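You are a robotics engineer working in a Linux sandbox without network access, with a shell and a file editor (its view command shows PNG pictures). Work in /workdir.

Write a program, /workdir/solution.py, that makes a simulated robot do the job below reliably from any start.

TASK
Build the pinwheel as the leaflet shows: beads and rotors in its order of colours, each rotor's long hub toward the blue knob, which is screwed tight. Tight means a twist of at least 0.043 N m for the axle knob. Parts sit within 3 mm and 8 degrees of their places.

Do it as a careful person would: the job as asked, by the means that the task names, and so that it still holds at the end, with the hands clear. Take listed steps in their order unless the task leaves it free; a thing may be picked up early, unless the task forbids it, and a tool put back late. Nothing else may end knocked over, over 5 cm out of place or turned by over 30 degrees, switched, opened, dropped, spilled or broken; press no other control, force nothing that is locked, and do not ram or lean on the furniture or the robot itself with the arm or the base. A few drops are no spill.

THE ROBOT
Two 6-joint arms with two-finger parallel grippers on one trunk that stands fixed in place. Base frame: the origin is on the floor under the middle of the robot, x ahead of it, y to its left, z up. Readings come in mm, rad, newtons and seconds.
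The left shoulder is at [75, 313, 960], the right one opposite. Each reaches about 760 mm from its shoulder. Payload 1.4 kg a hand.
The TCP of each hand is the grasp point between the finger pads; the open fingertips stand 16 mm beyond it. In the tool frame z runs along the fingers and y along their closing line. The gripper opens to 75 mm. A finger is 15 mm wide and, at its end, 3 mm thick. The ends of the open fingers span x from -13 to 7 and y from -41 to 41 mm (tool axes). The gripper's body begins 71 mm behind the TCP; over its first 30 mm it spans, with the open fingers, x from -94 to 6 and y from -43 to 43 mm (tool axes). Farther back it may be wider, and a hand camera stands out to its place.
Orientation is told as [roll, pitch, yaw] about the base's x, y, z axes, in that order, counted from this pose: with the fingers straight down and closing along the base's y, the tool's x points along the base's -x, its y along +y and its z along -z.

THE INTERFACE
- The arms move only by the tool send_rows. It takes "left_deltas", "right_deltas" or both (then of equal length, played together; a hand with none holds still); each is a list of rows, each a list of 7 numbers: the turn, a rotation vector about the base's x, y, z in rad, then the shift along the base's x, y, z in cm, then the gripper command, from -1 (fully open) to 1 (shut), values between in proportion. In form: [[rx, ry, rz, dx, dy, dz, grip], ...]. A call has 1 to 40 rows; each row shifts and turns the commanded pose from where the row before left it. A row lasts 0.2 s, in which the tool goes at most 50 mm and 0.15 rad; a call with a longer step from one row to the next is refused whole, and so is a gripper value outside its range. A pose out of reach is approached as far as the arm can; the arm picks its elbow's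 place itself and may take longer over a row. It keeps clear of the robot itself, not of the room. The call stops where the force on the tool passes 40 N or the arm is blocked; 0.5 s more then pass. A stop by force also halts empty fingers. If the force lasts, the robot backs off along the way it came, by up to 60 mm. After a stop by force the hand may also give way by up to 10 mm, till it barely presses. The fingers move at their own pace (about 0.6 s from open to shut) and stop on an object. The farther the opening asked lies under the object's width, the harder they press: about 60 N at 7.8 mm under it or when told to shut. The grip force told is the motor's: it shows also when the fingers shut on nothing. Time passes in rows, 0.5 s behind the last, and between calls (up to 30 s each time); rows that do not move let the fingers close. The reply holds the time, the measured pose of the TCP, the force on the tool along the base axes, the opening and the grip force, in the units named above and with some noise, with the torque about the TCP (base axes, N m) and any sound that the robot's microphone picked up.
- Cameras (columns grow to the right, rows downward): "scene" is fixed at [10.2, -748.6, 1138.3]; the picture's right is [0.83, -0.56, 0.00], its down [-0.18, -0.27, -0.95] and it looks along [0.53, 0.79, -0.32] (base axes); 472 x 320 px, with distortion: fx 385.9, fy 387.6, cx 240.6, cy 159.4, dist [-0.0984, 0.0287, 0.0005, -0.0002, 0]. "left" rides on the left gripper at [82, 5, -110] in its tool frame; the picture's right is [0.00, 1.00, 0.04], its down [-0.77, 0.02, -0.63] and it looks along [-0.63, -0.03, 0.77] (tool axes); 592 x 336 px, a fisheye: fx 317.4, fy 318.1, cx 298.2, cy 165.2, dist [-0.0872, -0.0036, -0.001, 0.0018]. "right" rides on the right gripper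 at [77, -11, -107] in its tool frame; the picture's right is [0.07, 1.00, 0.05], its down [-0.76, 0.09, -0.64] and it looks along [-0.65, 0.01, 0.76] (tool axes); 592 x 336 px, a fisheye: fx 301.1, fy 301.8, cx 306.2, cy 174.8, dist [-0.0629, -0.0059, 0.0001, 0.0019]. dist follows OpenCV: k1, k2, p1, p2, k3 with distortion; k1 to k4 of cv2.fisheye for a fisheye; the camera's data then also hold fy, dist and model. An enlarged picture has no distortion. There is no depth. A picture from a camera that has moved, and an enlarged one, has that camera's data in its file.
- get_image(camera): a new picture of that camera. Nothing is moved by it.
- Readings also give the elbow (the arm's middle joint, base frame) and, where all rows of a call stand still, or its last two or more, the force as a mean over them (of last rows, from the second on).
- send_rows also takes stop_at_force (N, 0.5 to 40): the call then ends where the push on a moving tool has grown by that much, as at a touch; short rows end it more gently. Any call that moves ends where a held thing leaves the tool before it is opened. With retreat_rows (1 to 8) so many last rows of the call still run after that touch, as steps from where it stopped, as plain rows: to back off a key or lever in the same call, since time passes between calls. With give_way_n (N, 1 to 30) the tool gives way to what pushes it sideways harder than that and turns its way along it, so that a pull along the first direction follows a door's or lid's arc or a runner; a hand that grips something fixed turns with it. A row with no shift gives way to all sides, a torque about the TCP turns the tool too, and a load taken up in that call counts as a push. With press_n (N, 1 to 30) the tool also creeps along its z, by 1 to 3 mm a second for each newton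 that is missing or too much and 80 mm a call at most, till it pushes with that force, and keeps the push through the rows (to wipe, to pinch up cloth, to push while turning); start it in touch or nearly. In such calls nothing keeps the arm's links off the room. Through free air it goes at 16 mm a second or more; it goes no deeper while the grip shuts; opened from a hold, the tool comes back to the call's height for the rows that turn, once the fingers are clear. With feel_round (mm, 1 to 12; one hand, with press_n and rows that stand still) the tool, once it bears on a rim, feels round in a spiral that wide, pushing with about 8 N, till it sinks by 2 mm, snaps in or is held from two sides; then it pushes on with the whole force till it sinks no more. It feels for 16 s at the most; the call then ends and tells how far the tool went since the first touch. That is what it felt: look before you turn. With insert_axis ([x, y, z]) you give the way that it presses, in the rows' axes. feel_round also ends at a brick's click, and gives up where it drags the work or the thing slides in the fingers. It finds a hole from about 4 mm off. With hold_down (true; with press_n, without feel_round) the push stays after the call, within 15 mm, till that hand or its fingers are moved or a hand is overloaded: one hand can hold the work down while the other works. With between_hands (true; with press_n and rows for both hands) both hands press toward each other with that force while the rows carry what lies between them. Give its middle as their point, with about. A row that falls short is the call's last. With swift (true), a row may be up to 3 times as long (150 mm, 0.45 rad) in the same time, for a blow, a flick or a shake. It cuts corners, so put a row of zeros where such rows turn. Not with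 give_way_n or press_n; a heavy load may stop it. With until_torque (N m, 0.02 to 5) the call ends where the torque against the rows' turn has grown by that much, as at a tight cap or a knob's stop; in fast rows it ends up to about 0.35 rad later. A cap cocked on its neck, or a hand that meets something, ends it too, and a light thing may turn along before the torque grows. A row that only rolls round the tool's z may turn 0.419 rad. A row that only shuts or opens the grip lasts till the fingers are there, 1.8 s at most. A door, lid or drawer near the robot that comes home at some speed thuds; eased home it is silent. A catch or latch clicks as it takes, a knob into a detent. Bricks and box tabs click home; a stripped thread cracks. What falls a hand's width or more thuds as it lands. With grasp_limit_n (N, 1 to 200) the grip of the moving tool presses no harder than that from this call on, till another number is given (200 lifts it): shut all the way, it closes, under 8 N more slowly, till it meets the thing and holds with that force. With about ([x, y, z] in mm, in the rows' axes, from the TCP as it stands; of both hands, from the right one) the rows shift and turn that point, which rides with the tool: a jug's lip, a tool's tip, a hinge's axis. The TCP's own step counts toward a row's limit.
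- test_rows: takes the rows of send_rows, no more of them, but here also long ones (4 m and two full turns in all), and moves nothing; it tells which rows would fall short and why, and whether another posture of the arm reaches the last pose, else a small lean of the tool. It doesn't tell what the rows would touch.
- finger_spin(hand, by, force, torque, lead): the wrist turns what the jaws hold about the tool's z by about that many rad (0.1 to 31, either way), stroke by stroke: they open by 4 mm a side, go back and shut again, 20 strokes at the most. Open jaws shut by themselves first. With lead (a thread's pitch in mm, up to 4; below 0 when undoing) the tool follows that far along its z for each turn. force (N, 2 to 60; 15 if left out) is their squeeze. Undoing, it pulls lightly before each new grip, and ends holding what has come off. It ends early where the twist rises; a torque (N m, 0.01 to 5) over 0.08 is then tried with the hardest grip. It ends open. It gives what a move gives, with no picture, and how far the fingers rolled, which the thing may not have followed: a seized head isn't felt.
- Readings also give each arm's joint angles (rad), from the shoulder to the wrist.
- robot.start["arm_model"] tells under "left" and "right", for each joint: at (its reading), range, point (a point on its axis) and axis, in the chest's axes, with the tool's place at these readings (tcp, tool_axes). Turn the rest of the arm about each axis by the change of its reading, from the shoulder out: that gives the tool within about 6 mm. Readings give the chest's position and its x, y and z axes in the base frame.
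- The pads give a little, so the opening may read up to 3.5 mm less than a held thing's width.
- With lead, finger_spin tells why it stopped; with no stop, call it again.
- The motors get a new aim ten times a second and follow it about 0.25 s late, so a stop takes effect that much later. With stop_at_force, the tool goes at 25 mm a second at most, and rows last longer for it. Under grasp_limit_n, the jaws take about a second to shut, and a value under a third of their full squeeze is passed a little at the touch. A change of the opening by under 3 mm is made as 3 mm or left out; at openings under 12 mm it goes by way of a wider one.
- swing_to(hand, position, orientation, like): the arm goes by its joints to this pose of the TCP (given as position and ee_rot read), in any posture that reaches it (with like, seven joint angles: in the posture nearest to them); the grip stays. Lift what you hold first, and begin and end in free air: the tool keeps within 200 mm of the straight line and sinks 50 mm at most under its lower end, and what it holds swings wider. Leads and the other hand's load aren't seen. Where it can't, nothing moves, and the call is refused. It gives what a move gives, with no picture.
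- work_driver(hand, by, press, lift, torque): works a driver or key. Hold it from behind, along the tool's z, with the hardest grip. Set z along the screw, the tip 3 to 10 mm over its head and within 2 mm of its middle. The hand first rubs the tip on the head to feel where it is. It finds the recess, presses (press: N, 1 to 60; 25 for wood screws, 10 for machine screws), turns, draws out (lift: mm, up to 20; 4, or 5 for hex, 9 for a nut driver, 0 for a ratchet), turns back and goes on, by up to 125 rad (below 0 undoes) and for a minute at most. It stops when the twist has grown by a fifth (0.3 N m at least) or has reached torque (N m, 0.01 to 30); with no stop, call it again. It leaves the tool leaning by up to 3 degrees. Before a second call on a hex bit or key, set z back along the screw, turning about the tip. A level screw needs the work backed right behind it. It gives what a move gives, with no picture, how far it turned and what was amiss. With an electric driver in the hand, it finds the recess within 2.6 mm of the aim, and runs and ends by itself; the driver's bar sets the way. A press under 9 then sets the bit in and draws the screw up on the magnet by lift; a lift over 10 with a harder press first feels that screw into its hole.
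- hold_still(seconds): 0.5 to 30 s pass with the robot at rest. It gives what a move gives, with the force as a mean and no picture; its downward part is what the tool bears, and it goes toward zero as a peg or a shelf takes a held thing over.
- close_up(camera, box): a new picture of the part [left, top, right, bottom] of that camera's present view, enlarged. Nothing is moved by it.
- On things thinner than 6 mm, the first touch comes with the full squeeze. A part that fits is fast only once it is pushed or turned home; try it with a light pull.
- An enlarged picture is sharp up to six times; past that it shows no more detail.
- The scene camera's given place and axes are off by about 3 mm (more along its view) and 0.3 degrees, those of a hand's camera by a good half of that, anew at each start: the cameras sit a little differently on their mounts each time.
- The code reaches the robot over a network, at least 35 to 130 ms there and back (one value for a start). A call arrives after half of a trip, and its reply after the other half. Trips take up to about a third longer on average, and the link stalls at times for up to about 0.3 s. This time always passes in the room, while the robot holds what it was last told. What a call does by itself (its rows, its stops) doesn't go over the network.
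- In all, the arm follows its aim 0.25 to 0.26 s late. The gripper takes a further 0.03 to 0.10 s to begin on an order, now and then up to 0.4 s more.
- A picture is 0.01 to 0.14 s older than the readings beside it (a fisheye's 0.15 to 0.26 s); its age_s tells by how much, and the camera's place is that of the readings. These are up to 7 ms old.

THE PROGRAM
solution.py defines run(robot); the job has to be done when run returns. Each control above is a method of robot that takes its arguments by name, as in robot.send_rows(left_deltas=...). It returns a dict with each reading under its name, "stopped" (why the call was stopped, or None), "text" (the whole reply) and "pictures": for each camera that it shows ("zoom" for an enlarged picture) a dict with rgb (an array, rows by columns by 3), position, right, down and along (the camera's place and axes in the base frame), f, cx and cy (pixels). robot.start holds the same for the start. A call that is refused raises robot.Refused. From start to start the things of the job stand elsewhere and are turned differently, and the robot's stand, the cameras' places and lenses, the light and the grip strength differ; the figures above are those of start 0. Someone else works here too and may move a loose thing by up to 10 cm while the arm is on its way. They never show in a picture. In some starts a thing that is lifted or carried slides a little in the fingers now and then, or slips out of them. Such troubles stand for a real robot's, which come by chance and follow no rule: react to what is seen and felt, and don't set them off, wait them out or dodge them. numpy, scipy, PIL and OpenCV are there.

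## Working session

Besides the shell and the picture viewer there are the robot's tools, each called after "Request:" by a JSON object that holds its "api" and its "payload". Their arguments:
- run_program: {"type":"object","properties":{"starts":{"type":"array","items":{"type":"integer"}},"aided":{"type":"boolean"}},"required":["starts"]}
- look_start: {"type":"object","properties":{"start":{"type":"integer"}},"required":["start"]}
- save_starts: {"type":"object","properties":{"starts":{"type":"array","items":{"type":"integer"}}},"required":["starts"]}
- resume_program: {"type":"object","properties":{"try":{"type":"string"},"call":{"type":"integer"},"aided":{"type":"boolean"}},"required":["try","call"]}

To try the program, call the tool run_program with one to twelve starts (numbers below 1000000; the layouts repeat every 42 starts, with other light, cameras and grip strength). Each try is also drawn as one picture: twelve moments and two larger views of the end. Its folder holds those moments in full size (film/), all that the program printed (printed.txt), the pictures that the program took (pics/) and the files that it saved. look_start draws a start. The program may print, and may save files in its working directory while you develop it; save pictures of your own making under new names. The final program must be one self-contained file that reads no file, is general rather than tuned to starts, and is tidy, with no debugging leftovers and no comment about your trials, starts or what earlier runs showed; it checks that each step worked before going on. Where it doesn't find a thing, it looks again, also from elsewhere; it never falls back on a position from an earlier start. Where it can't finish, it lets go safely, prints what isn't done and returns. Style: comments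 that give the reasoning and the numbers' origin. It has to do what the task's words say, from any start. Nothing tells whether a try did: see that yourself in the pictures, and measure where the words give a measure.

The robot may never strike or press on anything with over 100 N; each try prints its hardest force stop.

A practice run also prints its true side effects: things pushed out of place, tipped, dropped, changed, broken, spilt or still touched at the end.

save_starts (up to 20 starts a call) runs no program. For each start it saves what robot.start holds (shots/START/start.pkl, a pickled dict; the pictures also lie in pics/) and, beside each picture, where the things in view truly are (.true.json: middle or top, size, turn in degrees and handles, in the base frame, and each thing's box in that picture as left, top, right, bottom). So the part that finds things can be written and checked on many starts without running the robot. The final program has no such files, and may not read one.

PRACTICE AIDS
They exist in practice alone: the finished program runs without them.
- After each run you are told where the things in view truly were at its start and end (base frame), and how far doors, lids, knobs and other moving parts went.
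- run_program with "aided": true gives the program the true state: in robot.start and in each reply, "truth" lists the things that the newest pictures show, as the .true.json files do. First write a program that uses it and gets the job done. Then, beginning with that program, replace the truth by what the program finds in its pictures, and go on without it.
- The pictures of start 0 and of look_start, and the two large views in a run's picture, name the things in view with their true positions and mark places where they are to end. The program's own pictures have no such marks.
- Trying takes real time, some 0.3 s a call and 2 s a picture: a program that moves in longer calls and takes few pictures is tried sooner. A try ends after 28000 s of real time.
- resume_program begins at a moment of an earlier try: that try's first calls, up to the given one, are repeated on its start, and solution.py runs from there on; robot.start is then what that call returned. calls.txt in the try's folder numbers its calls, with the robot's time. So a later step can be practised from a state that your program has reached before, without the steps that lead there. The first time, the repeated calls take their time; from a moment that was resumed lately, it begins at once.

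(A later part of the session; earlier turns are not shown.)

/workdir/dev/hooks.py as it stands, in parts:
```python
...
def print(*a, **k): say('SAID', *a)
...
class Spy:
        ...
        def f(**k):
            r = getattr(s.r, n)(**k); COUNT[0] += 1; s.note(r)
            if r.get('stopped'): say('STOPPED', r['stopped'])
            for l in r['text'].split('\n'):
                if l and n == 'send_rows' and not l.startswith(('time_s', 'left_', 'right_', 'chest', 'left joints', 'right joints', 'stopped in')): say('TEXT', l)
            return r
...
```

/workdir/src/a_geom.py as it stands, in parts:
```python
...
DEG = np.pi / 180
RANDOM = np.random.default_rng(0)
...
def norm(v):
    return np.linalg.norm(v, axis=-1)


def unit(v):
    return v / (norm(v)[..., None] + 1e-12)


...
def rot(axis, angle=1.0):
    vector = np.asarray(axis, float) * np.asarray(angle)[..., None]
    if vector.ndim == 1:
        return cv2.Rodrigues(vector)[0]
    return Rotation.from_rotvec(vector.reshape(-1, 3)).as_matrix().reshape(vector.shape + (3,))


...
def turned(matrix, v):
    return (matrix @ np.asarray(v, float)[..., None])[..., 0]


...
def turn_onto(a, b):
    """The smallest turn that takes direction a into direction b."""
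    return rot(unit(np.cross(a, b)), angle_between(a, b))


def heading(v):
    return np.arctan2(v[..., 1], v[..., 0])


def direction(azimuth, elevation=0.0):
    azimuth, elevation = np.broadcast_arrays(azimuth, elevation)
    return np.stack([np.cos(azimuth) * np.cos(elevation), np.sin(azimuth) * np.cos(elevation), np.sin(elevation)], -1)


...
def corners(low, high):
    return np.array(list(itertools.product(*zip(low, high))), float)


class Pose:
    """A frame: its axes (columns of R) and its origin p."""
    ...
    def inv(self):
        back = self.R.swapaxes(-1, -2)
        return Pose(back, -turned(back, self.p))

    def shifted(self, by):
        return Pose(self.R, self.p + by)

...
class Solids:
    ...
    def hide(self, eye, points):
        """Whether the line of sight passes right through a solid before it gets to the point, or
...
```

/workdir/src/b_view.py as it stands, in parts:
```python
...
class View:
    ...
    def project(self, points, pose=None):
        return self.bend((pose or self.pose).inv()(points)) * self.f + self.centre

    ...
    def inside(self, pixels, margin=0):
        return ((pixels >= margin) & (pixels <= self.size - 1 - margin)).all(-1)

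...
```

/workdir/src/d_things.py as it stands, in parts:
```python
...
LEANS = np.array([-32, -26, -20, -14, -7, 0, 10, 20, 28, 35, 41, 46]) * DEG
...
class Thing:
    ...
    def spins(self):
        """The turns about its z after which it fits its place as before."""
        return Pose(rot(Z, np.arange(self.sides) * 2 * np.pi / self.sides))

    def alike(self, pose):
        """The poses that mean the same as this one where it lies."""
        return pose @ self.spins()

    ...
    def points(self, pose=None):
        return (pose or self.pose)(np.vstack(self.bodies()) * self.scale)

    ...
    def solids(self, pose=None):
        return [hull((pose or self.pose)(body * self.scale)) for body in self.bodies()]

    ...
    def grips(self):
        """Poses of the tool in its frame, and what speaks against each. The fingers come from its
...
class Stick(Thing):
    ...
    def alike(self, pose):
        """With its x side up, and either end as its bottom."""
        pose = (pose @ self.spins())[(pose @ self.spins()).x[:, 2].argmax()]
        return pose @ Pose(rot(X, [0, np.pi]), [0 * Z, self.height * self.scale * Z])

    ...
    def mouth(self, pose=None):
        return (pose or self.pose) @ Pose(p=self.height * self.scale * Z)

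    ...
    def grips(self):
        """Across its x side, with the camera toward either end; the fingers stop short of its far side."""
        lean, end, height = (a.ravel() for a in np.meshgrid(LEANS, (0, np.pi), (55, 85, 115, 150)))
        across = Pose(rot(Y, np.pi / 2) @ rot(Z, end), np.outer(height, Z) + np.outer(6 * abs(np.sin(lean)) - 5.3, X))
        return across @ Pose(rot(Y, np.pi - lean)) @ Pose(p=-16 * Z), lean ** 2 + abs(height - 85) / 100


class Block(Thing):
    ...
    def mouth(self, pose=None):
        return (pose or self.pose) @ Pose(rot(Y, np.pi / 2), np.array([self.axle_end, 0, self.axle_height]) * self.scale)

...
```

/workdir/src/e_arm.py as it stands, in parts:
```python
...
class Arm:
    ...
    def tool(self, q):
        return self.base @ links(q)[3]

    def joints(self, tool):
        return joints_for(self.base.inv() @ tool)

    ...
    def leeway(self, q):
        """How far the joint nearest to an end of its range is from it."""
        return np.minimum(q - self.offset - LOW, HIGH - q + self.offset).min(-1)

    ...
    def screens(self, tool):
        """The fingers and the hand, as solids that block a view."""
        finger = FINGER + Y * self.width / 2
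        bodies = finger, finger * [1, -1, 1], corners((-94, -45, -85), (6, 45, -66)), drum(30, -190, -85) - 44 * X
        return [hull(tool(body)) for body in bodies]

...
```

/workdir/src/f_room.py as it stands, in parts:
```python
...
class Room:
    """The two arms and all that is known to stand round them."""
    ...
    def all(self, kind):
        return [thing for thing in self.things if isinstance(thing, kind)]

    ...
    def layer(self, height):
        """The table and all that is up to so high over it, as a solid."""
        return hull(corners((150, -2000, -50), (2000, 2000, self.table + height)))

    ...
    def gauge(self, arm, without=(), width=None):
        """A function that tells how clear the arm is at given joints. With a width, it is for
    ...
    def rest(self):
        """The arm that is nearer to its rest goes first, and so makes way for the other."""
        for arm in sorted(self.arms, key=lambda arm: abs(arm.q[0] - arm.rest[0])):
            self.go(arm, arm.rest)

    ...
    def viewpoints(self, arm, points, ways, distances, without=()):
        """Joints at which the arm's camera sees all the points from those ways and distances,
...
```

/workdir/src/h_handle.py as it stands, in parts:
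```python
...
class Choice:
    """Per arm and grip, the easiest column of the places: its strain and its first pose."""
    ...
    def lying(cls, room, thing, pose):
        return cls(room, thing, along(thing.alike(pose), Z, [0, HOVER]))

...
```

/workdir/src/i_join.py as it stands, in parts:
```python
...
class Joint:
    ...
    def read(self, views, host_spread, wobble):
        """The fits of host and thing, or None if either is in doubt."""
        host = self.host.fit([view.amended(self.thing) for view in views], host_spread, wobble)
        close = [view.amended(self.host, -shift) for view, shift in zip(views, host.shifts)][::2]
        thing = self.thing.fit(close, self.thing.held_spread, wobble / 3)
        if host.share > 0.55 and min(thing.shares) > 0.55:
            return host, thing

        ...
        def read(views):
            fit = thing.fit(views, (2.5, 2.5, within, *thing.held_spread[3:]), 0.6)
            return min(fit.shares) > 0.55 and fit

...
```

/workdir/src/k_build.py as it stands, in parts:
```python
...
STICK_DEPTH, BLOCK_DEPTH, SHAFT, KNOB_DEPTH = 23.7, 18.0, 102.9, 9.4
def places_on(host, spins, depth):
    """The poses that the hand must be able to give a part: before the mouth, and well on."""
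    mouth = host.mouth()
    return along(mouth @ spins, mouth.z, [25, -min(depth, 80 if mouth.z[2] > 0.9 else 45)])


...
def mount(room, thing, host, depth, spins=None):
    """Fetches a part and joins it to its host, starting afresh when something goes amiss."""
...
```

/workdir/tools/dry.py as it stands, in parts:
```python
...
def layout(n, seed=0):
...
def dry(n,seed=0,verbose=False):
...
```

```bash
cd /workdir && cat > /tmp/d.py <<'E'
exec(open('/workdir/tools/dry.py').read())
def vp(self, arm, points, ways, distances, without=()):
    n, middle = len(ways), (points.min(0) + points.max(0)) / 2
    spot = unit(np.c_[RANDOM.uniform(-0.45, 0.45, n), RANDOM.uniform(-0.4, 0.05, n), np.ones(n)])
    camera = Pose(rot(ways, RANDOM.uniform(-np.pi, np.pi, n)) @ turn_onto(spot, -ways), middle + ways * distances[:, None])
    q = arm.joints(camera @ arm.mount.inv())
    i = np.flatnonzero((arm.leeway(q) > 0.06) & (q[:, 2] > 55 * DEG)); c=[len(i)]
    seen = camera[i].inv()(points)
    good = arm.lens.inside(arm.lens.project(seen, Pose()), 12).all(1)
    good &= ~Solids(arm.screens(arm.mount.inv())).hide(np.zeros(3), seen).any(1)
    i = i[good]; c.append(len(i))
    other = self.other(arm)
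    i = i[~Solids(self.solids(without)).hide(camera.p[i, None], points).any(1)]; c.append(len(i))
    if len(i): i = i[~Solids(other.screens(other.pose)).hide(camera.p[i, None], points).any(1)]
    c.append(len(i))
    g=self.gauge(arm)(q[i]) if len(i) else np.zeros(0)
    print(arm.side,str(without[0]),c,'clear',(g>25).sum(),(g>10).sum(),'now',self.gauge(arm)(arm.q[None]).round(),'holder',(other.q/DEG).round())
    return q[i], i
Room.viewpoints=vp
for n in (3,0,18): dry(n)
E
python /tmp/d.py
```

```text
left wooden stick [763, 636, 636, 425] clear 8 20 now [66.] holder [ 45.  64.  55.  66. -55. -85.]
right wooden stick [801, 702, 702, 702] clear 593 688 now [18.] holder [17. -0. 86. 74.  0.  0.]
right green bead [916, 791, 791, 609] clear 220 305 now [66.] holder [-37.  43.  57.  34.  -8.   7.]
left green bead [634, 542, 542, 542] clear 271 347 now [25.] holder [-17.  -0.  86.  74.  -0.   0.]
right white bead [936, 834, 834, 623] clear 227 301 now [66.] holder [-37.  43.  57.  34.  -8.   7.]
left white bead [664, 562, 562, 562] clear 306 396 now [25.] holder [-17.  -0.  86.  74.  -0.   0.]
right orange bead [930, 800, 800, 613] clear 237 311 now [66.] holder [-37.  43.  57.  34.  -8.   7.]
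left orange bead [628, 540, 540, 540] clear 333 405 now [25.] holder [-17.  -0.  86.  74.  -0.   0.]
right brown block [991, 865, 865, 675] clear 239 328 now [66.] holder [-37.  43.  58.  34.  -8.   7.]
left brown block [494, 419, 419, 419] clear 292 355 now [8.] holder [-17.  -0.  86.  74.  -0.   0.]
right yellow spacer [533, 464, 464, 464] clear 247 327 now [66.] holder [-30.  14. 143. -60. -18.   2.]
left yellow spacer [970, 806, 794, 794] clear 419 587 now [21.] holder [-17.  -0.  86.  74.  -0.   0.]
left orange rotor [2, 2, 2, 2] clear 0 0 now [66.] holder [ 63.  53.  70.  41. -76. -43.]
3 0 [527. -79.] FAIL the orange rotor isn't seen at the brown block 18s |sti r2.0 |bea l3.0 |bea l2.9 |bea l2.9 |blo 132° l2.5 |spa l1.3 |rot r1.6
left wooden stick [743, 611, 611, 594] clear 139 185 now [66.] holder [ 34.  41. 109. -46. -17.   4.]
right wooden stick [581, 453, 453, 453] clear 384 443 now [-2.] holder [17. -0. 86. 74.  0.  0.]
right green bead [798, 595, 595, 494] clear 186 256 now [66.] holder [-30.  42.  59.  33.  -2.   2.]
left green bead [720, 559, 559, 559] clear 294 373 now [26.] holder [-17.  -0.  86.  74.  -0.   0.]
right white bead [821, 618, 618, 498] clear 191 250 now [66.] holder [-30.  42.  59.  33.  -2.   2.]
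left white bead [686, 555, 555, 555] clear 314 413 now [26.] holder [-17.  -0.  86.  74.  -0.   0.]
right orange bead [851, 638, 638, 524] clear 213 268 now [66.] holder [-30.  42.  59.  33.  -2.   2.]
left orange bead [636, 515, 515, 515] clear 316 401 now [26.] holder [-17.  -0.  86.  74.  -0.   0.]
left brown block [780, 617, 617, 539] clear 202 250 now [66.] holder [ 32.  42.  60.  33. -11.  11.]
right brown block [585, 426, 426, 426] clear 286 351 now [8.] holder [17. -0. 86. 74.  0.  0.]
right yellow spacer [4, 2, 2, 2] clear 0 1 now [66.] holder [-62.  51. 102. -63.  69.  90.]
0 0 [577.  -6.] FAIL the yellow spacer isn't seen at the brown block 18s |sti l1.8 r1.3 |bea l4.1 |bea l3.4 |bea l3.2 |blo -163° l1.2 r2.2 |spa l1.5
right wooden stick [901, 631, 631, 593] clear 135 184 now [66.] holder [-36.  37. 133. -73.  23.  -3.]
left wooden stick [799, 656, 656, 656] clear 529 634 now [-28.] holder [-17.  -0.  86.  74.  -0.   0.]
right green bead [845, 633, 633, 496] clear 182 232 now [66.] holder [-29.  30.  74.  40.   4.  -5.]
left green bead [1007, 813, 813, 813] clear 372 485 now [27.] holder [-17.  -0.  86.  74.  -0.   0.]
right white bead [841, 604, 604, 484] clear 168 227 now [66.] holder [-29.  30.  74.  40.   4.  -5.]
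18 0 [512.  55.] FAIL no clear way for the right arm 8s |sti l1.7 |bea l1.4 |bea l1.4
```

```bash
cd /workdir && cat > /tmp/d.py <<'E'
exec(open('/workdir/tools/dry.py').read())
for n in (12,8,17,0):
    room=layout(n); room.unknown=[room.layer(35)]
    for a in room.arms: a.read=a.aim=a.rest.copy()
    foot,stick,block,knob,rotor,spacer=(room.all(k)[0] for k in (Foot,Stick,Block,Knob,Rotor,Spacer))
    stick.pose=foot.pose.shifted(-STICK_DEPTH*Z)
    print(n,foot.pose.p.round(),'to L %d to R %d'%tuple(heading(a.stand.p-foot.pose.p)/DEG%360 for a in room.arms))
    for az in range(75,300,15):
        block.pose=Pose(rot(Z,az*DEG),stick.mouth().p-18*Z); face=block.mouth(); s='%4d'%az
        for t in rotor,knob:
            s+='  hold '+' '.join('%5.1f'%c for c in Choice(room,t,places_on(block,t.spins(),t.height+15)).cost.min(1))
        for eye in room.arms[::-1]:
          s+=' | eye '+eye.side[0]
          for sights in ((-0.75,-0.3),(-0.3,0.1)):
            N=6000
            ways = turned(face.R, direction(RANDOM.uniform(-np.pi, np.pi, N), np.arcsin(RANDOM.uniform(*sights, N))))
            q,i=room.viewpoints(eye,face(corners((-6,-6,0.5),(6,6,10))),ways,150 + 320 * RANDOM.uniform(size=N) ** 2,[block])
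            w=ways[i][room.gauge(eye)(q)>25] if len(i) else np.zeros((0,3))
            s+=' %4d %.2f'%(len(w),norm(np.cross(w[:,None],w)).max() if len(w) else 0)
        print(s)
E
python /tmp/d.py
```

```text
12 [ 379. -117.  768.] to L 127 to R 209
  75  hold   0.8   inf  hold   0.7   inf | eye r  475 1.00  230 1.00 | eye l   85 0.99  267 1.00
  90  hold   0.7   inf  hold   0.7   inf | eye r  390 1.00  262 1.00 | eye l   29 0.94  216 1.00
 105  hold   0.7   inf  hold   0.6   inf | eye r  338 1.00  315 1.00 | eye l   14 0.98   93 1.00
 120  hold   0.8   1.3  hold   0.7   1.2 | eye r  281 1.00  322 1.00 | eye l    4 0.78   59 1.00
 135  hold   0.8   1.2  hold   0.7   1.0 | eye r  225 1.00  317 1.00 | eye l    3 0.71   73 1.00
 150  hold   0.7   1.0  hold   0.7   0.9 | eye r  161 1.00  312 1.00 | eye l    8 0.80  132 1.00
 165  hold   0.7   0.9  hold   0.7   0.8 | eye r   98 1.00  233 1.00 | eye l   49 1.00  242 1.00
 180  hold   0.8   0.8  hold   0.7   0.7 | eye r   50 1.00  162 1.00 | eye l  134 1.00  333 1.00
 195  hold   1.1   1.2  hold   0.9   0.9 | eye r   28 1.00  130 1.00 | eye l  208 1.00  377 1.00
 210  hold   1.7   inf  hold   1.3   inf | eye r   25 1.00  110 1.00 | eye l  289 1.00  329 1.00
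 225  hold   inf   0.9  hold   inf   0.8 | eye r   16 1.00  130 1.00 | eye l  336 1.00  201 1.00
 240  hold   inf   0.7  hold   inf   0.7 | eye r   32 1.00  174 1.00 | eye l  336 1.00  140 0.99
 255  hold   inf   0.8  hold   inf   0.7 | eye r   86 1.00  209 1.00 | eye l  285 1.00   82 1.00
 270  hold   inf   1.0  hold   inf   0.9 | eye r  136 1.00  312 1.00 | eye l  199 1.00   35 0.77
 285  hold   inf   1.1  hold   inf   1.0 | eye r  208 1.00  336 1.00 | eye l  157 1.00   11 0.96
8 [ 571. -159.  774.] to L 138 to R 195
  75  hold   0.7   inf  hold   0.7   inf | eye r  414 1.00  267 1.00 | eye l  150 0.93  289 1.00
  90  hold   0.7   inf  hold   0.6   inf | eye r  417 1.00  336 1.00 | eye l   83 0.91  236 1.00
 105  hold   0.6   1.4  hold   0.6   1.3 | eye r  351 1.00  418 1.00 | eye l   15 0.76  134 1.00
 120  hold   0.6   1.0  hold   0.5   1.0 | eye r  308 1.00  431 1.00 | eye l    3 0.54   64 1.00
 135  hold   0.6   0.9  hold   0.6   0.8 | eye r  171 1.00  424 1.00 | eye l    0 0.00    8 0.82
 150  hold   0.6   0.7  hold   0.6   0.7 | eye r   95 1.00  298 1.00 | eye l    0 0.00   28 1.00
 165  hold   0.6   0.7  hold   0.5   0.6 | eye r   37 0.99  200 1.00 | eye l    5 0.44  131 1.00
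 180  hold   0.7   0.7  hold   0.6   0.7 | eye r    3 0.47  116 1.00 | eye l   43 0.97  179 1.00
 195  hold   0.7   0.8  hold   0.7   0.7 | eye r    1 0.00   74 1.00 | eye l  119 0.99  307 1.00
 210  hold   0.9   0.7  hold   0.8   0.7 | eye r    6 0.80  112 1.00 | eye l  200 1.00  317 1.00
 225  hold   4.0   0.6  hold   3.0   0.6 | eye r   21 0.95  184 1.00 | eye l  252 0.97  338 1.00
 240  hold   inf   0.7  hold   inf   0.7 | eye r   85 0.99  300 1.00 | eye l  286 1.00  216 1.00
 255  hold   inf   0.9  hold   inf   0.8 | eye r  169 1.00  413 1.00 | eye l  274 1.00  140 0.98
 270  hold   inf   1.0  hold   inf   1.0 | eye r  309 1.00  459 1.00 | eye l  196 0.99   73 0.91
 285  hold   inf   1.3  hold   inf   1.2 | eye r  340 1.00  430 1.00 | eye l  105 0.98   25 0.67
17 [503.  67. 765.] to L 152 to R 219
  75  hold   1.1   inf  hold   1.0   inf | eye r  221 1.00   63 0.90 | eye l  274 1.00  418 1.00
  90  hold   1.0   inf  hold   0.8   inf | eye r  256 1.00   98 1.00 | eye l  175 1.00  370 1.00
 105  hold   0.7   inf  hold   0.7   inf | eye r  319 1.00  209 1.00 | eye l   83 1.00  320 1.00
 120  hold   0.7   inf  hold   0.6   inf | eye r  322 1.00  263 1.00 | eye l   26 1.00  182 1.00
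 135  hold   0.7   1.2  hold   0.7   1.1 | eye r  280 1.00  352 1.00 | eye l   14 0.97  123 1.00
 150  hold   0.8   1.0  hold   0.8   0.9 | eye r  205 1.00  378 1.00 | eye l    6 0.99   80 1.00
 165  hold   0.8   0.8  hold   0.7   0.7 | eye r  127 1.00  313 1.00 | eye l    5 0.50  103 1.00
 180  hold   0.7   0.7  hold   0.6   0.7 | eye r   59 1.00  237 1.00 | eye l   20 1.00  222 1.00
 195  hold   0.8   0.6  hold   0.7   0.6 | eye r    9 0.90  124 1.00 | eye l   85 1.00  320 1.00
 210  hold   0.9   0.7  hold   0.8   0.6 | eye r    2 0.17   55 1.00 | eye l  146 1.00  392 1.00
 225  hold   1.1   0.7  hold   1.0   0.6 | eye r    1 0.00   44 1.00 | eye l  283 1.00  457 1.00
 240  hold   1.3   0.6  hold   1.2   0.6 | eye r    5 0.43   80 1.00 | eye l  349 1.00  406 1.00
 255  hold   inf   0.7  hold   inf   0.6 | eye r   21 0.86  159 1.00 | eye l  425 1.00  347 1.00
 270  hold   inf   0.8  hold   inf   0.7 | eye r   83 1.00  235 1.00 | eye l  454 1.00  294 1.00
 285  hold   inf   0.9  hold   inf   0.8 | eye r  173 1.00  326 1.00 | eye l  364 1.00  184 1.00
0 [577.  -6. 776.] to L 149 to R 209
  75  hold   0.9   inf  hold   0.9   inf | eye r  222 1.00   84 0.96 | eye l  201 0.98  332 1.00
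  90  hold   0.8   inf  hold   0.7   inf | eye r  301 0.99  167 1.00 | eye l  122 0.96  277 1.00
 105  hold   0.7   inf  hold   0.7   inf | eye r  285 1.00  216 1.00 | eye l   41 0.96  184 1.00
 120  hold   0.6   2.0  hold   0.6   1.7 | eye r  258 1.00  320 1.00 | eye l   20 0.92  137 1.00
 135  hold   0.6   0.9  hold   0.6   0.9 | eye r  209 1.00  312 1.00 | eye l    1 0.00   36 1.00
 150  hold   0.7   0.8  hold   0.6   0.7 | eye r  129 1.00  269 1.00 | eye l    0 0.00   17 1.00
 165  hold   0.6   0.7  hold   0.6   0.7 | eye r   63 0.96  214 1.00 | eye l    2 0.15   36 1.00
 180  hold   0.6   0.6  hold   0.6   0.6 | eye r    8 0.95  127 1.00 | eye l   17 0.97  130 1.00
 195  hold   0.7   0.6  hold   0.7   0.6 | eye r    0 0.00   64 1.00 | eye l   64 1.00  218 1.00
 210  hold   0.8   0.7  hold   0.8   0.6 | eye r    0 0.00   27 1.00 | eye l  141 1.00  312 1.00
 225  hold   0.9   0.6  hold   0.9   0.6 | eye r    2 0.01   55 1.00 | eye l  224 1.00  373 1.00
 240  hold   2.5   0.6  hold   2.1   0.6 | eye r   13 0.80  134 1.00 | eye l  270 1.00  283 1.00
 255  hold   inf   0.7  hold   inf   0.7 | eye r   41 0.96  195 1.00 | eye l  285 1.00  238 1.00
 270  hold   inf   0.8  hold   inf   0.8 | eye r  124 0.99  289 1.00 | eye l  272 1.00  144 0.99
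 285  hold   inf   0.9  hold   inf   0.9 | eye r  205 0.99  343 1.00 | eye l  213 1.00   73 0.98
```

```bash
cd /workdir && cut -c1-230 runs/041_start1/log.txt | sed -n 3,28p; cut -c1-200 runs/041_start11/log.txt | grep -v "^ \|^$" | sed -n 4,60p
```

```text
[138  320] CHECKPOINT s0
[147  335] picked wooden stick left [ 11.3   0.  118.9] [-1.   0.  -0.2] w 10.9 11.8 cost 1.5
[155  353]   measured host [ 0.3  0.1 -0.5] [-0. -0.  0.] grasp [ 0.3 -1.9 -0.9] [-0.9  0.2 -0.7]
[163  360]   glance [-0.4  1.6 -0. ] believed [-1.5  0.5 -2.1]
[163  360]      stir
[166  368]   glance [ 0.3  1.7 -0. ] believed [-3.5  0.3 -1.5]
[175  377]   glance [0.4 1.5 0.3] believed [-3.3  0.6 -1.1]
[175  377]      stir
[178  385]   glance [0.3 2.2 0.2] believed [-3.8  0.8 -0.6]
[186  396]   measured host [ 0.2  0.3 -0. ] [ 0.  -0.   0.1] grasp [ 0.3  1.  -3.6] [-0.2  1.5 -0.3]
[195  405]   glance [ 0.1 -0.  -1. ] believed [-2.5  0.6 -1.7]
[195  405]      stir
[198  413]   glance [-0.9  0.5 -0.2] believed [-4.1  0.1 -0.7]
[207  422]   glance [ 0.1 -0.   1.2] believed [-2.7 -0.1  0.2]
[207  422]      stir
[210  430]   glance [-1.3  0.4 -0. ] believed [-4.3  0.2 -0.2]
[218  441]   measured host [-0.5  0.1  0.3] [ 0.  -0.1  0. ] grasp [ 1.2  0.1 -5.8] [-0.1  2.5  0.1]
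[227  451]   glance [-0.4  0.3 -0.9] believed [-1.5 -0.3 -1.7]
[227  451]      stir
[230  459]   glance [ 0.6 -0.4 -1.3] believed [-3.7 -1.2 -1.4]
[252  485]   push 2:74.7 3:74.9 4:74.7 5:75.0 6:74.4 7:73.5 8:73.1 9:72.1 10:68.8 10:65.5 10:63.0 10:61.0 10:59.5 11:57.4 11:56.6 12:53.7 12:48.2 12:47.2 13:47.2 14:46.9 0:50.3
[258  499]   inspected wooden stick True [  0.6   1.3 -24.5] want 24.2
[258  499] CHECKPOINT s1
[266  517] picked green bead left [-5.6  0.  23. ] [ 0.5  0.  -0.9] w 30.8 33.5 cost 1.6
[274  535]   measured host [ 1.7 -0.2 -0.3] [ 0.   0.1 -1. ] grasp [ 1.3 -0.6 -0.5] [-0.   0.1  0. ]
[282  543]   glance [-0.9 -0.6 -2.8] believed [ 0.7  0.4 -3.5]
[143  340] [None, 'green', 'white', 'orange', 'brown', 'yellow', 'orange', 'white', 'green', 'yellow', 'blue']
[143  340] CHECKPOINT s0
[151  358] picked wooden stick right [10.1  0.  95.5] [-0.7  0.  -0.7] w 10.4 11.6 cost 2.5
[159  380]   measured host [-0.1  0.2 -0.2] [ 0.  -0.  -0.1] grasp [ 0.7 -0.  -1.5] [-0.7 -1.4  0.7]
[168  389]   glance [-1.9  1.1 -2.4] believed [-1.  -0.1 -2. ]
[182  407]   push 2:64.2 2:63.5 3:62.1 4:59.8 4:56.5 4:53.1 4:49.6 4:45.8 4:44.0 4:43.8 5:43.8 6:43.6 0:43.5
[188  418]   inspected wooden stick True [ -0.1  -0.4 -23.9] want 23.9
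[188  418] CHECKPOINT s1
[197  433] picked green bead right [-4.5 -0.  24.5] [ 0.5 -0.  -0.9] w 31.8 33.1 cost 1.4
[205  449]   measured host [ 1.3  0.8 -0.4] [-0.3  0.1  1.8] grasp [ 0.2 -1.8  0.1] [ 0.   0.2 -0. ]
[214  458]   glance [-1.2 -0.1 -5.3] believed [-0.1 -0.1 -4.4]
[217  462]   glance [  0.7  -0.3 -15.8] believed [  1.5  -1.4 -14.9]
[225  486]   inspected green bead True [  -0.3   -0.4 -160.3] want 160.8
[225  486] CHECKPOINT s2
[233  504] picked white bead left [-7.1 -0.  23.5] [ 0.7  0.  -0.7] w 30.8 33.1 cost 2.4
[244  528]   measured host [-0.7 -0.1 -0.3] [ 0.1  0.5 -0.5] grasp [-0.8 -1.1  0.7] [-0.4 -0.7  0.4]
[253  536]   glance [ 0.   2.1 -3.4] believed [ 1.2  1.3 -2.6]
[256  540]   glance [ -0.    1.2 -16.1] believed [  0.5   1.4 -16.5]
[264  566]   inspected white bead True [   1.4   -0.1 -130.6] want 131.6
[264  566] CHECKPOINT s3
[272  585] picked orange bead left [-7.8  0.  23.4] [ 0.7 -0.  -0.8] w 30.6 33.1 cost 5.7
[280  604]   measured host [ 0.8 -0.5  0.1] [0.2 0.1 0.4] grasp [-1.5 -0.3  0.4] [-0.1 -0.3  0.1]
[288  612]   glance [-0.  -0.7 -4.4] believed [ 0.8  0.2 -4. ]
[291  616]   glance [  0.9   1.7 -17.8] believed [  0.9   1.5 -16.6]
[299  639]   inspected orange bead True [  -2.    -0.7 -101.8] want 102.4
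[299  639] CHECKPOINT s4
[311  658] picked brown block left [-1.7  0.  25.4] [ 0.4 -0.  -0.9] w 24.5 25.3 cost 1.0
[323  688] picked brown block right [ 5.3 -0.  23.9] [-0.5  0.  -0.9] w 24.5 25.3 cost 1.6
[338  730]   measured host [ 0.3  0.7 -0.4] [-0.1 -0.4  0.4] grasp [-2.4  0.6  1.9] [-2.3 -7.8  0.5]
[347  742]   glance [ 4.6  0.8 -1.1] believed [ 0.6  0.8 -2. ]
[347  742]      stir
[356  762]   glance [ 0.3 -0.4 -2.2] believed [-1.1 -1.4 -2.8]
[367  782]   push 2:20.1 2:18.0 2:16.3 2:14.6 2:13.4 3:10.0 3:9.0 4:9.0 5:9.5 0:10.0
[373  794]   inspected brown block True [  1.9  -1.3 -17.2] want 18.1
[373  794] CHECKPOINT s5
[376  806] SAID the yellow spacer isn't where it was; looking for it
[397  844] picked yellow spacer left [ 2.2  0.  17.6] [-0.2  0.  -1. ] w 14.5 15.5 cost 1.3
[405  862]   measured host [-0.6 -0.  -0. ] [-0.4  0.9 -0.1] grasp [ 0.6 -0.1 -1.4] [0.1 0.3 0. ]
[414  871]   glance [ 0.9 -3.  -2.7] believed [ 1.  -0.1 -2.7]
[417  874]   glance [ -0.7  -3.  -10.5] believed [  0.3  -0.6 -15.2]
[417  874]      stir
[420  882]   glance [ -0.5  -0.9 -15.5] believed [ -1.3  -0.7 -15.4]
[443  942]   inspected yellow spacer True [  -0.7    1.1 -103.1] want 102.1
[443  942] CHECKPOINT s6
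[450  955] picked orange rotor right [-4.7 -0.  30.2] [ 0.5  0.  -0.9] w 18.4 19.5 cost 1.2
[459  979]   measured host [ 0.8 -0.9  0.1] [ 1.  -0.6 -0.2] grasp [-0.2 -0.6 -0.1] [-0.   0.1  0. ]
[468  987]   glance [-0.8  0.2 -3.3] believed [-1.7  0.2 -3.3]
[471  992]   glance [ -0.9  -0.2 -15.9] believed [ -0.5   1.  -15.2]
[479 1022]   inspected orange rotor True [  1.2   0.3 -93.5] want 93.3
[479 1022] CHECKPOINT s7
[487 1040] picked white rotor right [-5.   0.  30.4] [ 0.5  0.  -0.9] w 18.0 19.5 cost 1.2
[490 1056] Traceback (most recent call last):
<run_path>.Trouble: the white rotor isn't seen at the brown block
[490 1056] SAID <run_path>.Trouble: the white rotor isn't seen at the brown block
```

```bash
cd /workdir && cat > /tmp/d.py <<'E'
exec(open('/workdir/tools/dry.py').read())
_r=Room.route
def r(self,arm,goal,margin):
    try: return _r(self,arm,goal,margin)
    except NoWay:
        print('NOWAY',[f.name for f in traceback.extract_stack()][-5:-1],arm.side,(arm.q/DEG).round(),(goal/DEG).round(),self.gauge(arm)(np.array([arm.q,goal])).round(),'other',(self.other(arm).q/DEG).round()); raise
Room.route=r
for n in (14,13,18,14,13,18): dry(n)
E
python /tmp/d.py
```

```text
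14 0 [399. -72.] FAIL the orange rotor isn't seen at the brown block 18s |sti r1.2 |bea l1.4 |bea l1.4 |bea l1.5 |blo 142° l1.4 |spa l1.7 |rot r1.7
13 0 [459. -72.] FAIL the blue knob isn't seen at the brown block 31s |sti l1.7 |bea l2.2 |bea l1.8 |bea l2.0 |blo -82° l1.7 |spa r1.9 |rot r1.5 |rot r1.5 |rot r1.5 |spa l3.0 r2.5 |kno r2.0
18 0 [512.  55.] FAIL the orange rotor isn't seen at the brown block 18s |sti l1.7 |bea l1.4 |bea l1.4 |bea l1.7 |blo 167° l1.3 |spa l1.8 |rot r1.4
14 0 [399. -72.] FAIL the orange rotor isn't seen at the brown block 18s |sti r1.2 |bea l1.4 |bea l1.4 |bea l1.5 |blo 142° l1.4 |spa l1.7 |rot r1.7
13 0 [459. -72.] FAIL the blue knob isn't seen at the brown block 37s |sti l1.7 |bea l2.2 |bea l1.8 |bea l2.0 |blo -82° l1.7 |spa r1.9 |rot r1.5 |rot r1.5 |rot r1.5 |spa l2.9 r2.4 |kno r2.0
18 0 [512.  55.] FAIL the orange rotor isn't seen at the brown block 19s |sti l1.7 |bea l1.4 |bea l1.4 |bea l1.7 |blo 167° l1.3 |spa l1.8 |rot r1.4
```

```bash
cd /workdir && cat > /tmp/d.py <<'E'
exec(open('/workdir/tools/dry.py').read())
for n in range(20):
    room=layout(n); s=''
    for t in room.things:
        if t.raised and not isinstance(t,Foot):
            c=Choice.lying(room,t,t.pose).cost.min(); d=min(norm((a.stand.p-t.pose.p)[:2]) for a in room.arms)
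            if c>2.5: s+=' %s %.1f (%d)'%(t,c,d)
    print(n,s)
room=layout(5); t=room.all(Knob)[0]; arm=room.right; g,_=t.grips(); P=t.alike(t.pose)
print(arm.stand.p)
for k in (9,10,11):
    q=arm.joints(P@g[k]); i=q[:,2].argmax(); print(LEANS[k]/DEG,q[i]/DEG,arm.leeway(q[i]),room.gauge(arm,[t],36)(q[i][None]), norm(arm.tool(q).p-(P@g[k]).p).min())
E
python /tmp/d.py
```

```text
0  yellow spacer 3.1 (356)
1  yellow spacer 11.1 (182)
2  yellow spacer 9.3 (264)
3 
4 
5  blue knob inf (686)
6 
7  yellow spacer 3.7 (344)
8 
9  yellow spacer 6.4 (277)
10 
11  green bead 3.8 (480)
12 
13 
14 
15 
16 
17  blue knob 2.7 (621)
18 
19 
[  60.22 -299.98  918.9 ]
35.0 [  5.92  88.04  13.76  46.23 -15.05  22.59] -0.0598289921398269 [-4.29] 41.88075532797287
41.0 [  6.68  89.19  13.76  39.46 -17.74  21.6 ] -0.0598289921398269 [-5.19] 17.85597015705577
46.0 [ 4.16 87.49 20.54 26.09 -3.71  3.59] 0.058463041726803444 [7.43] 1.1368683772161603e-13
```

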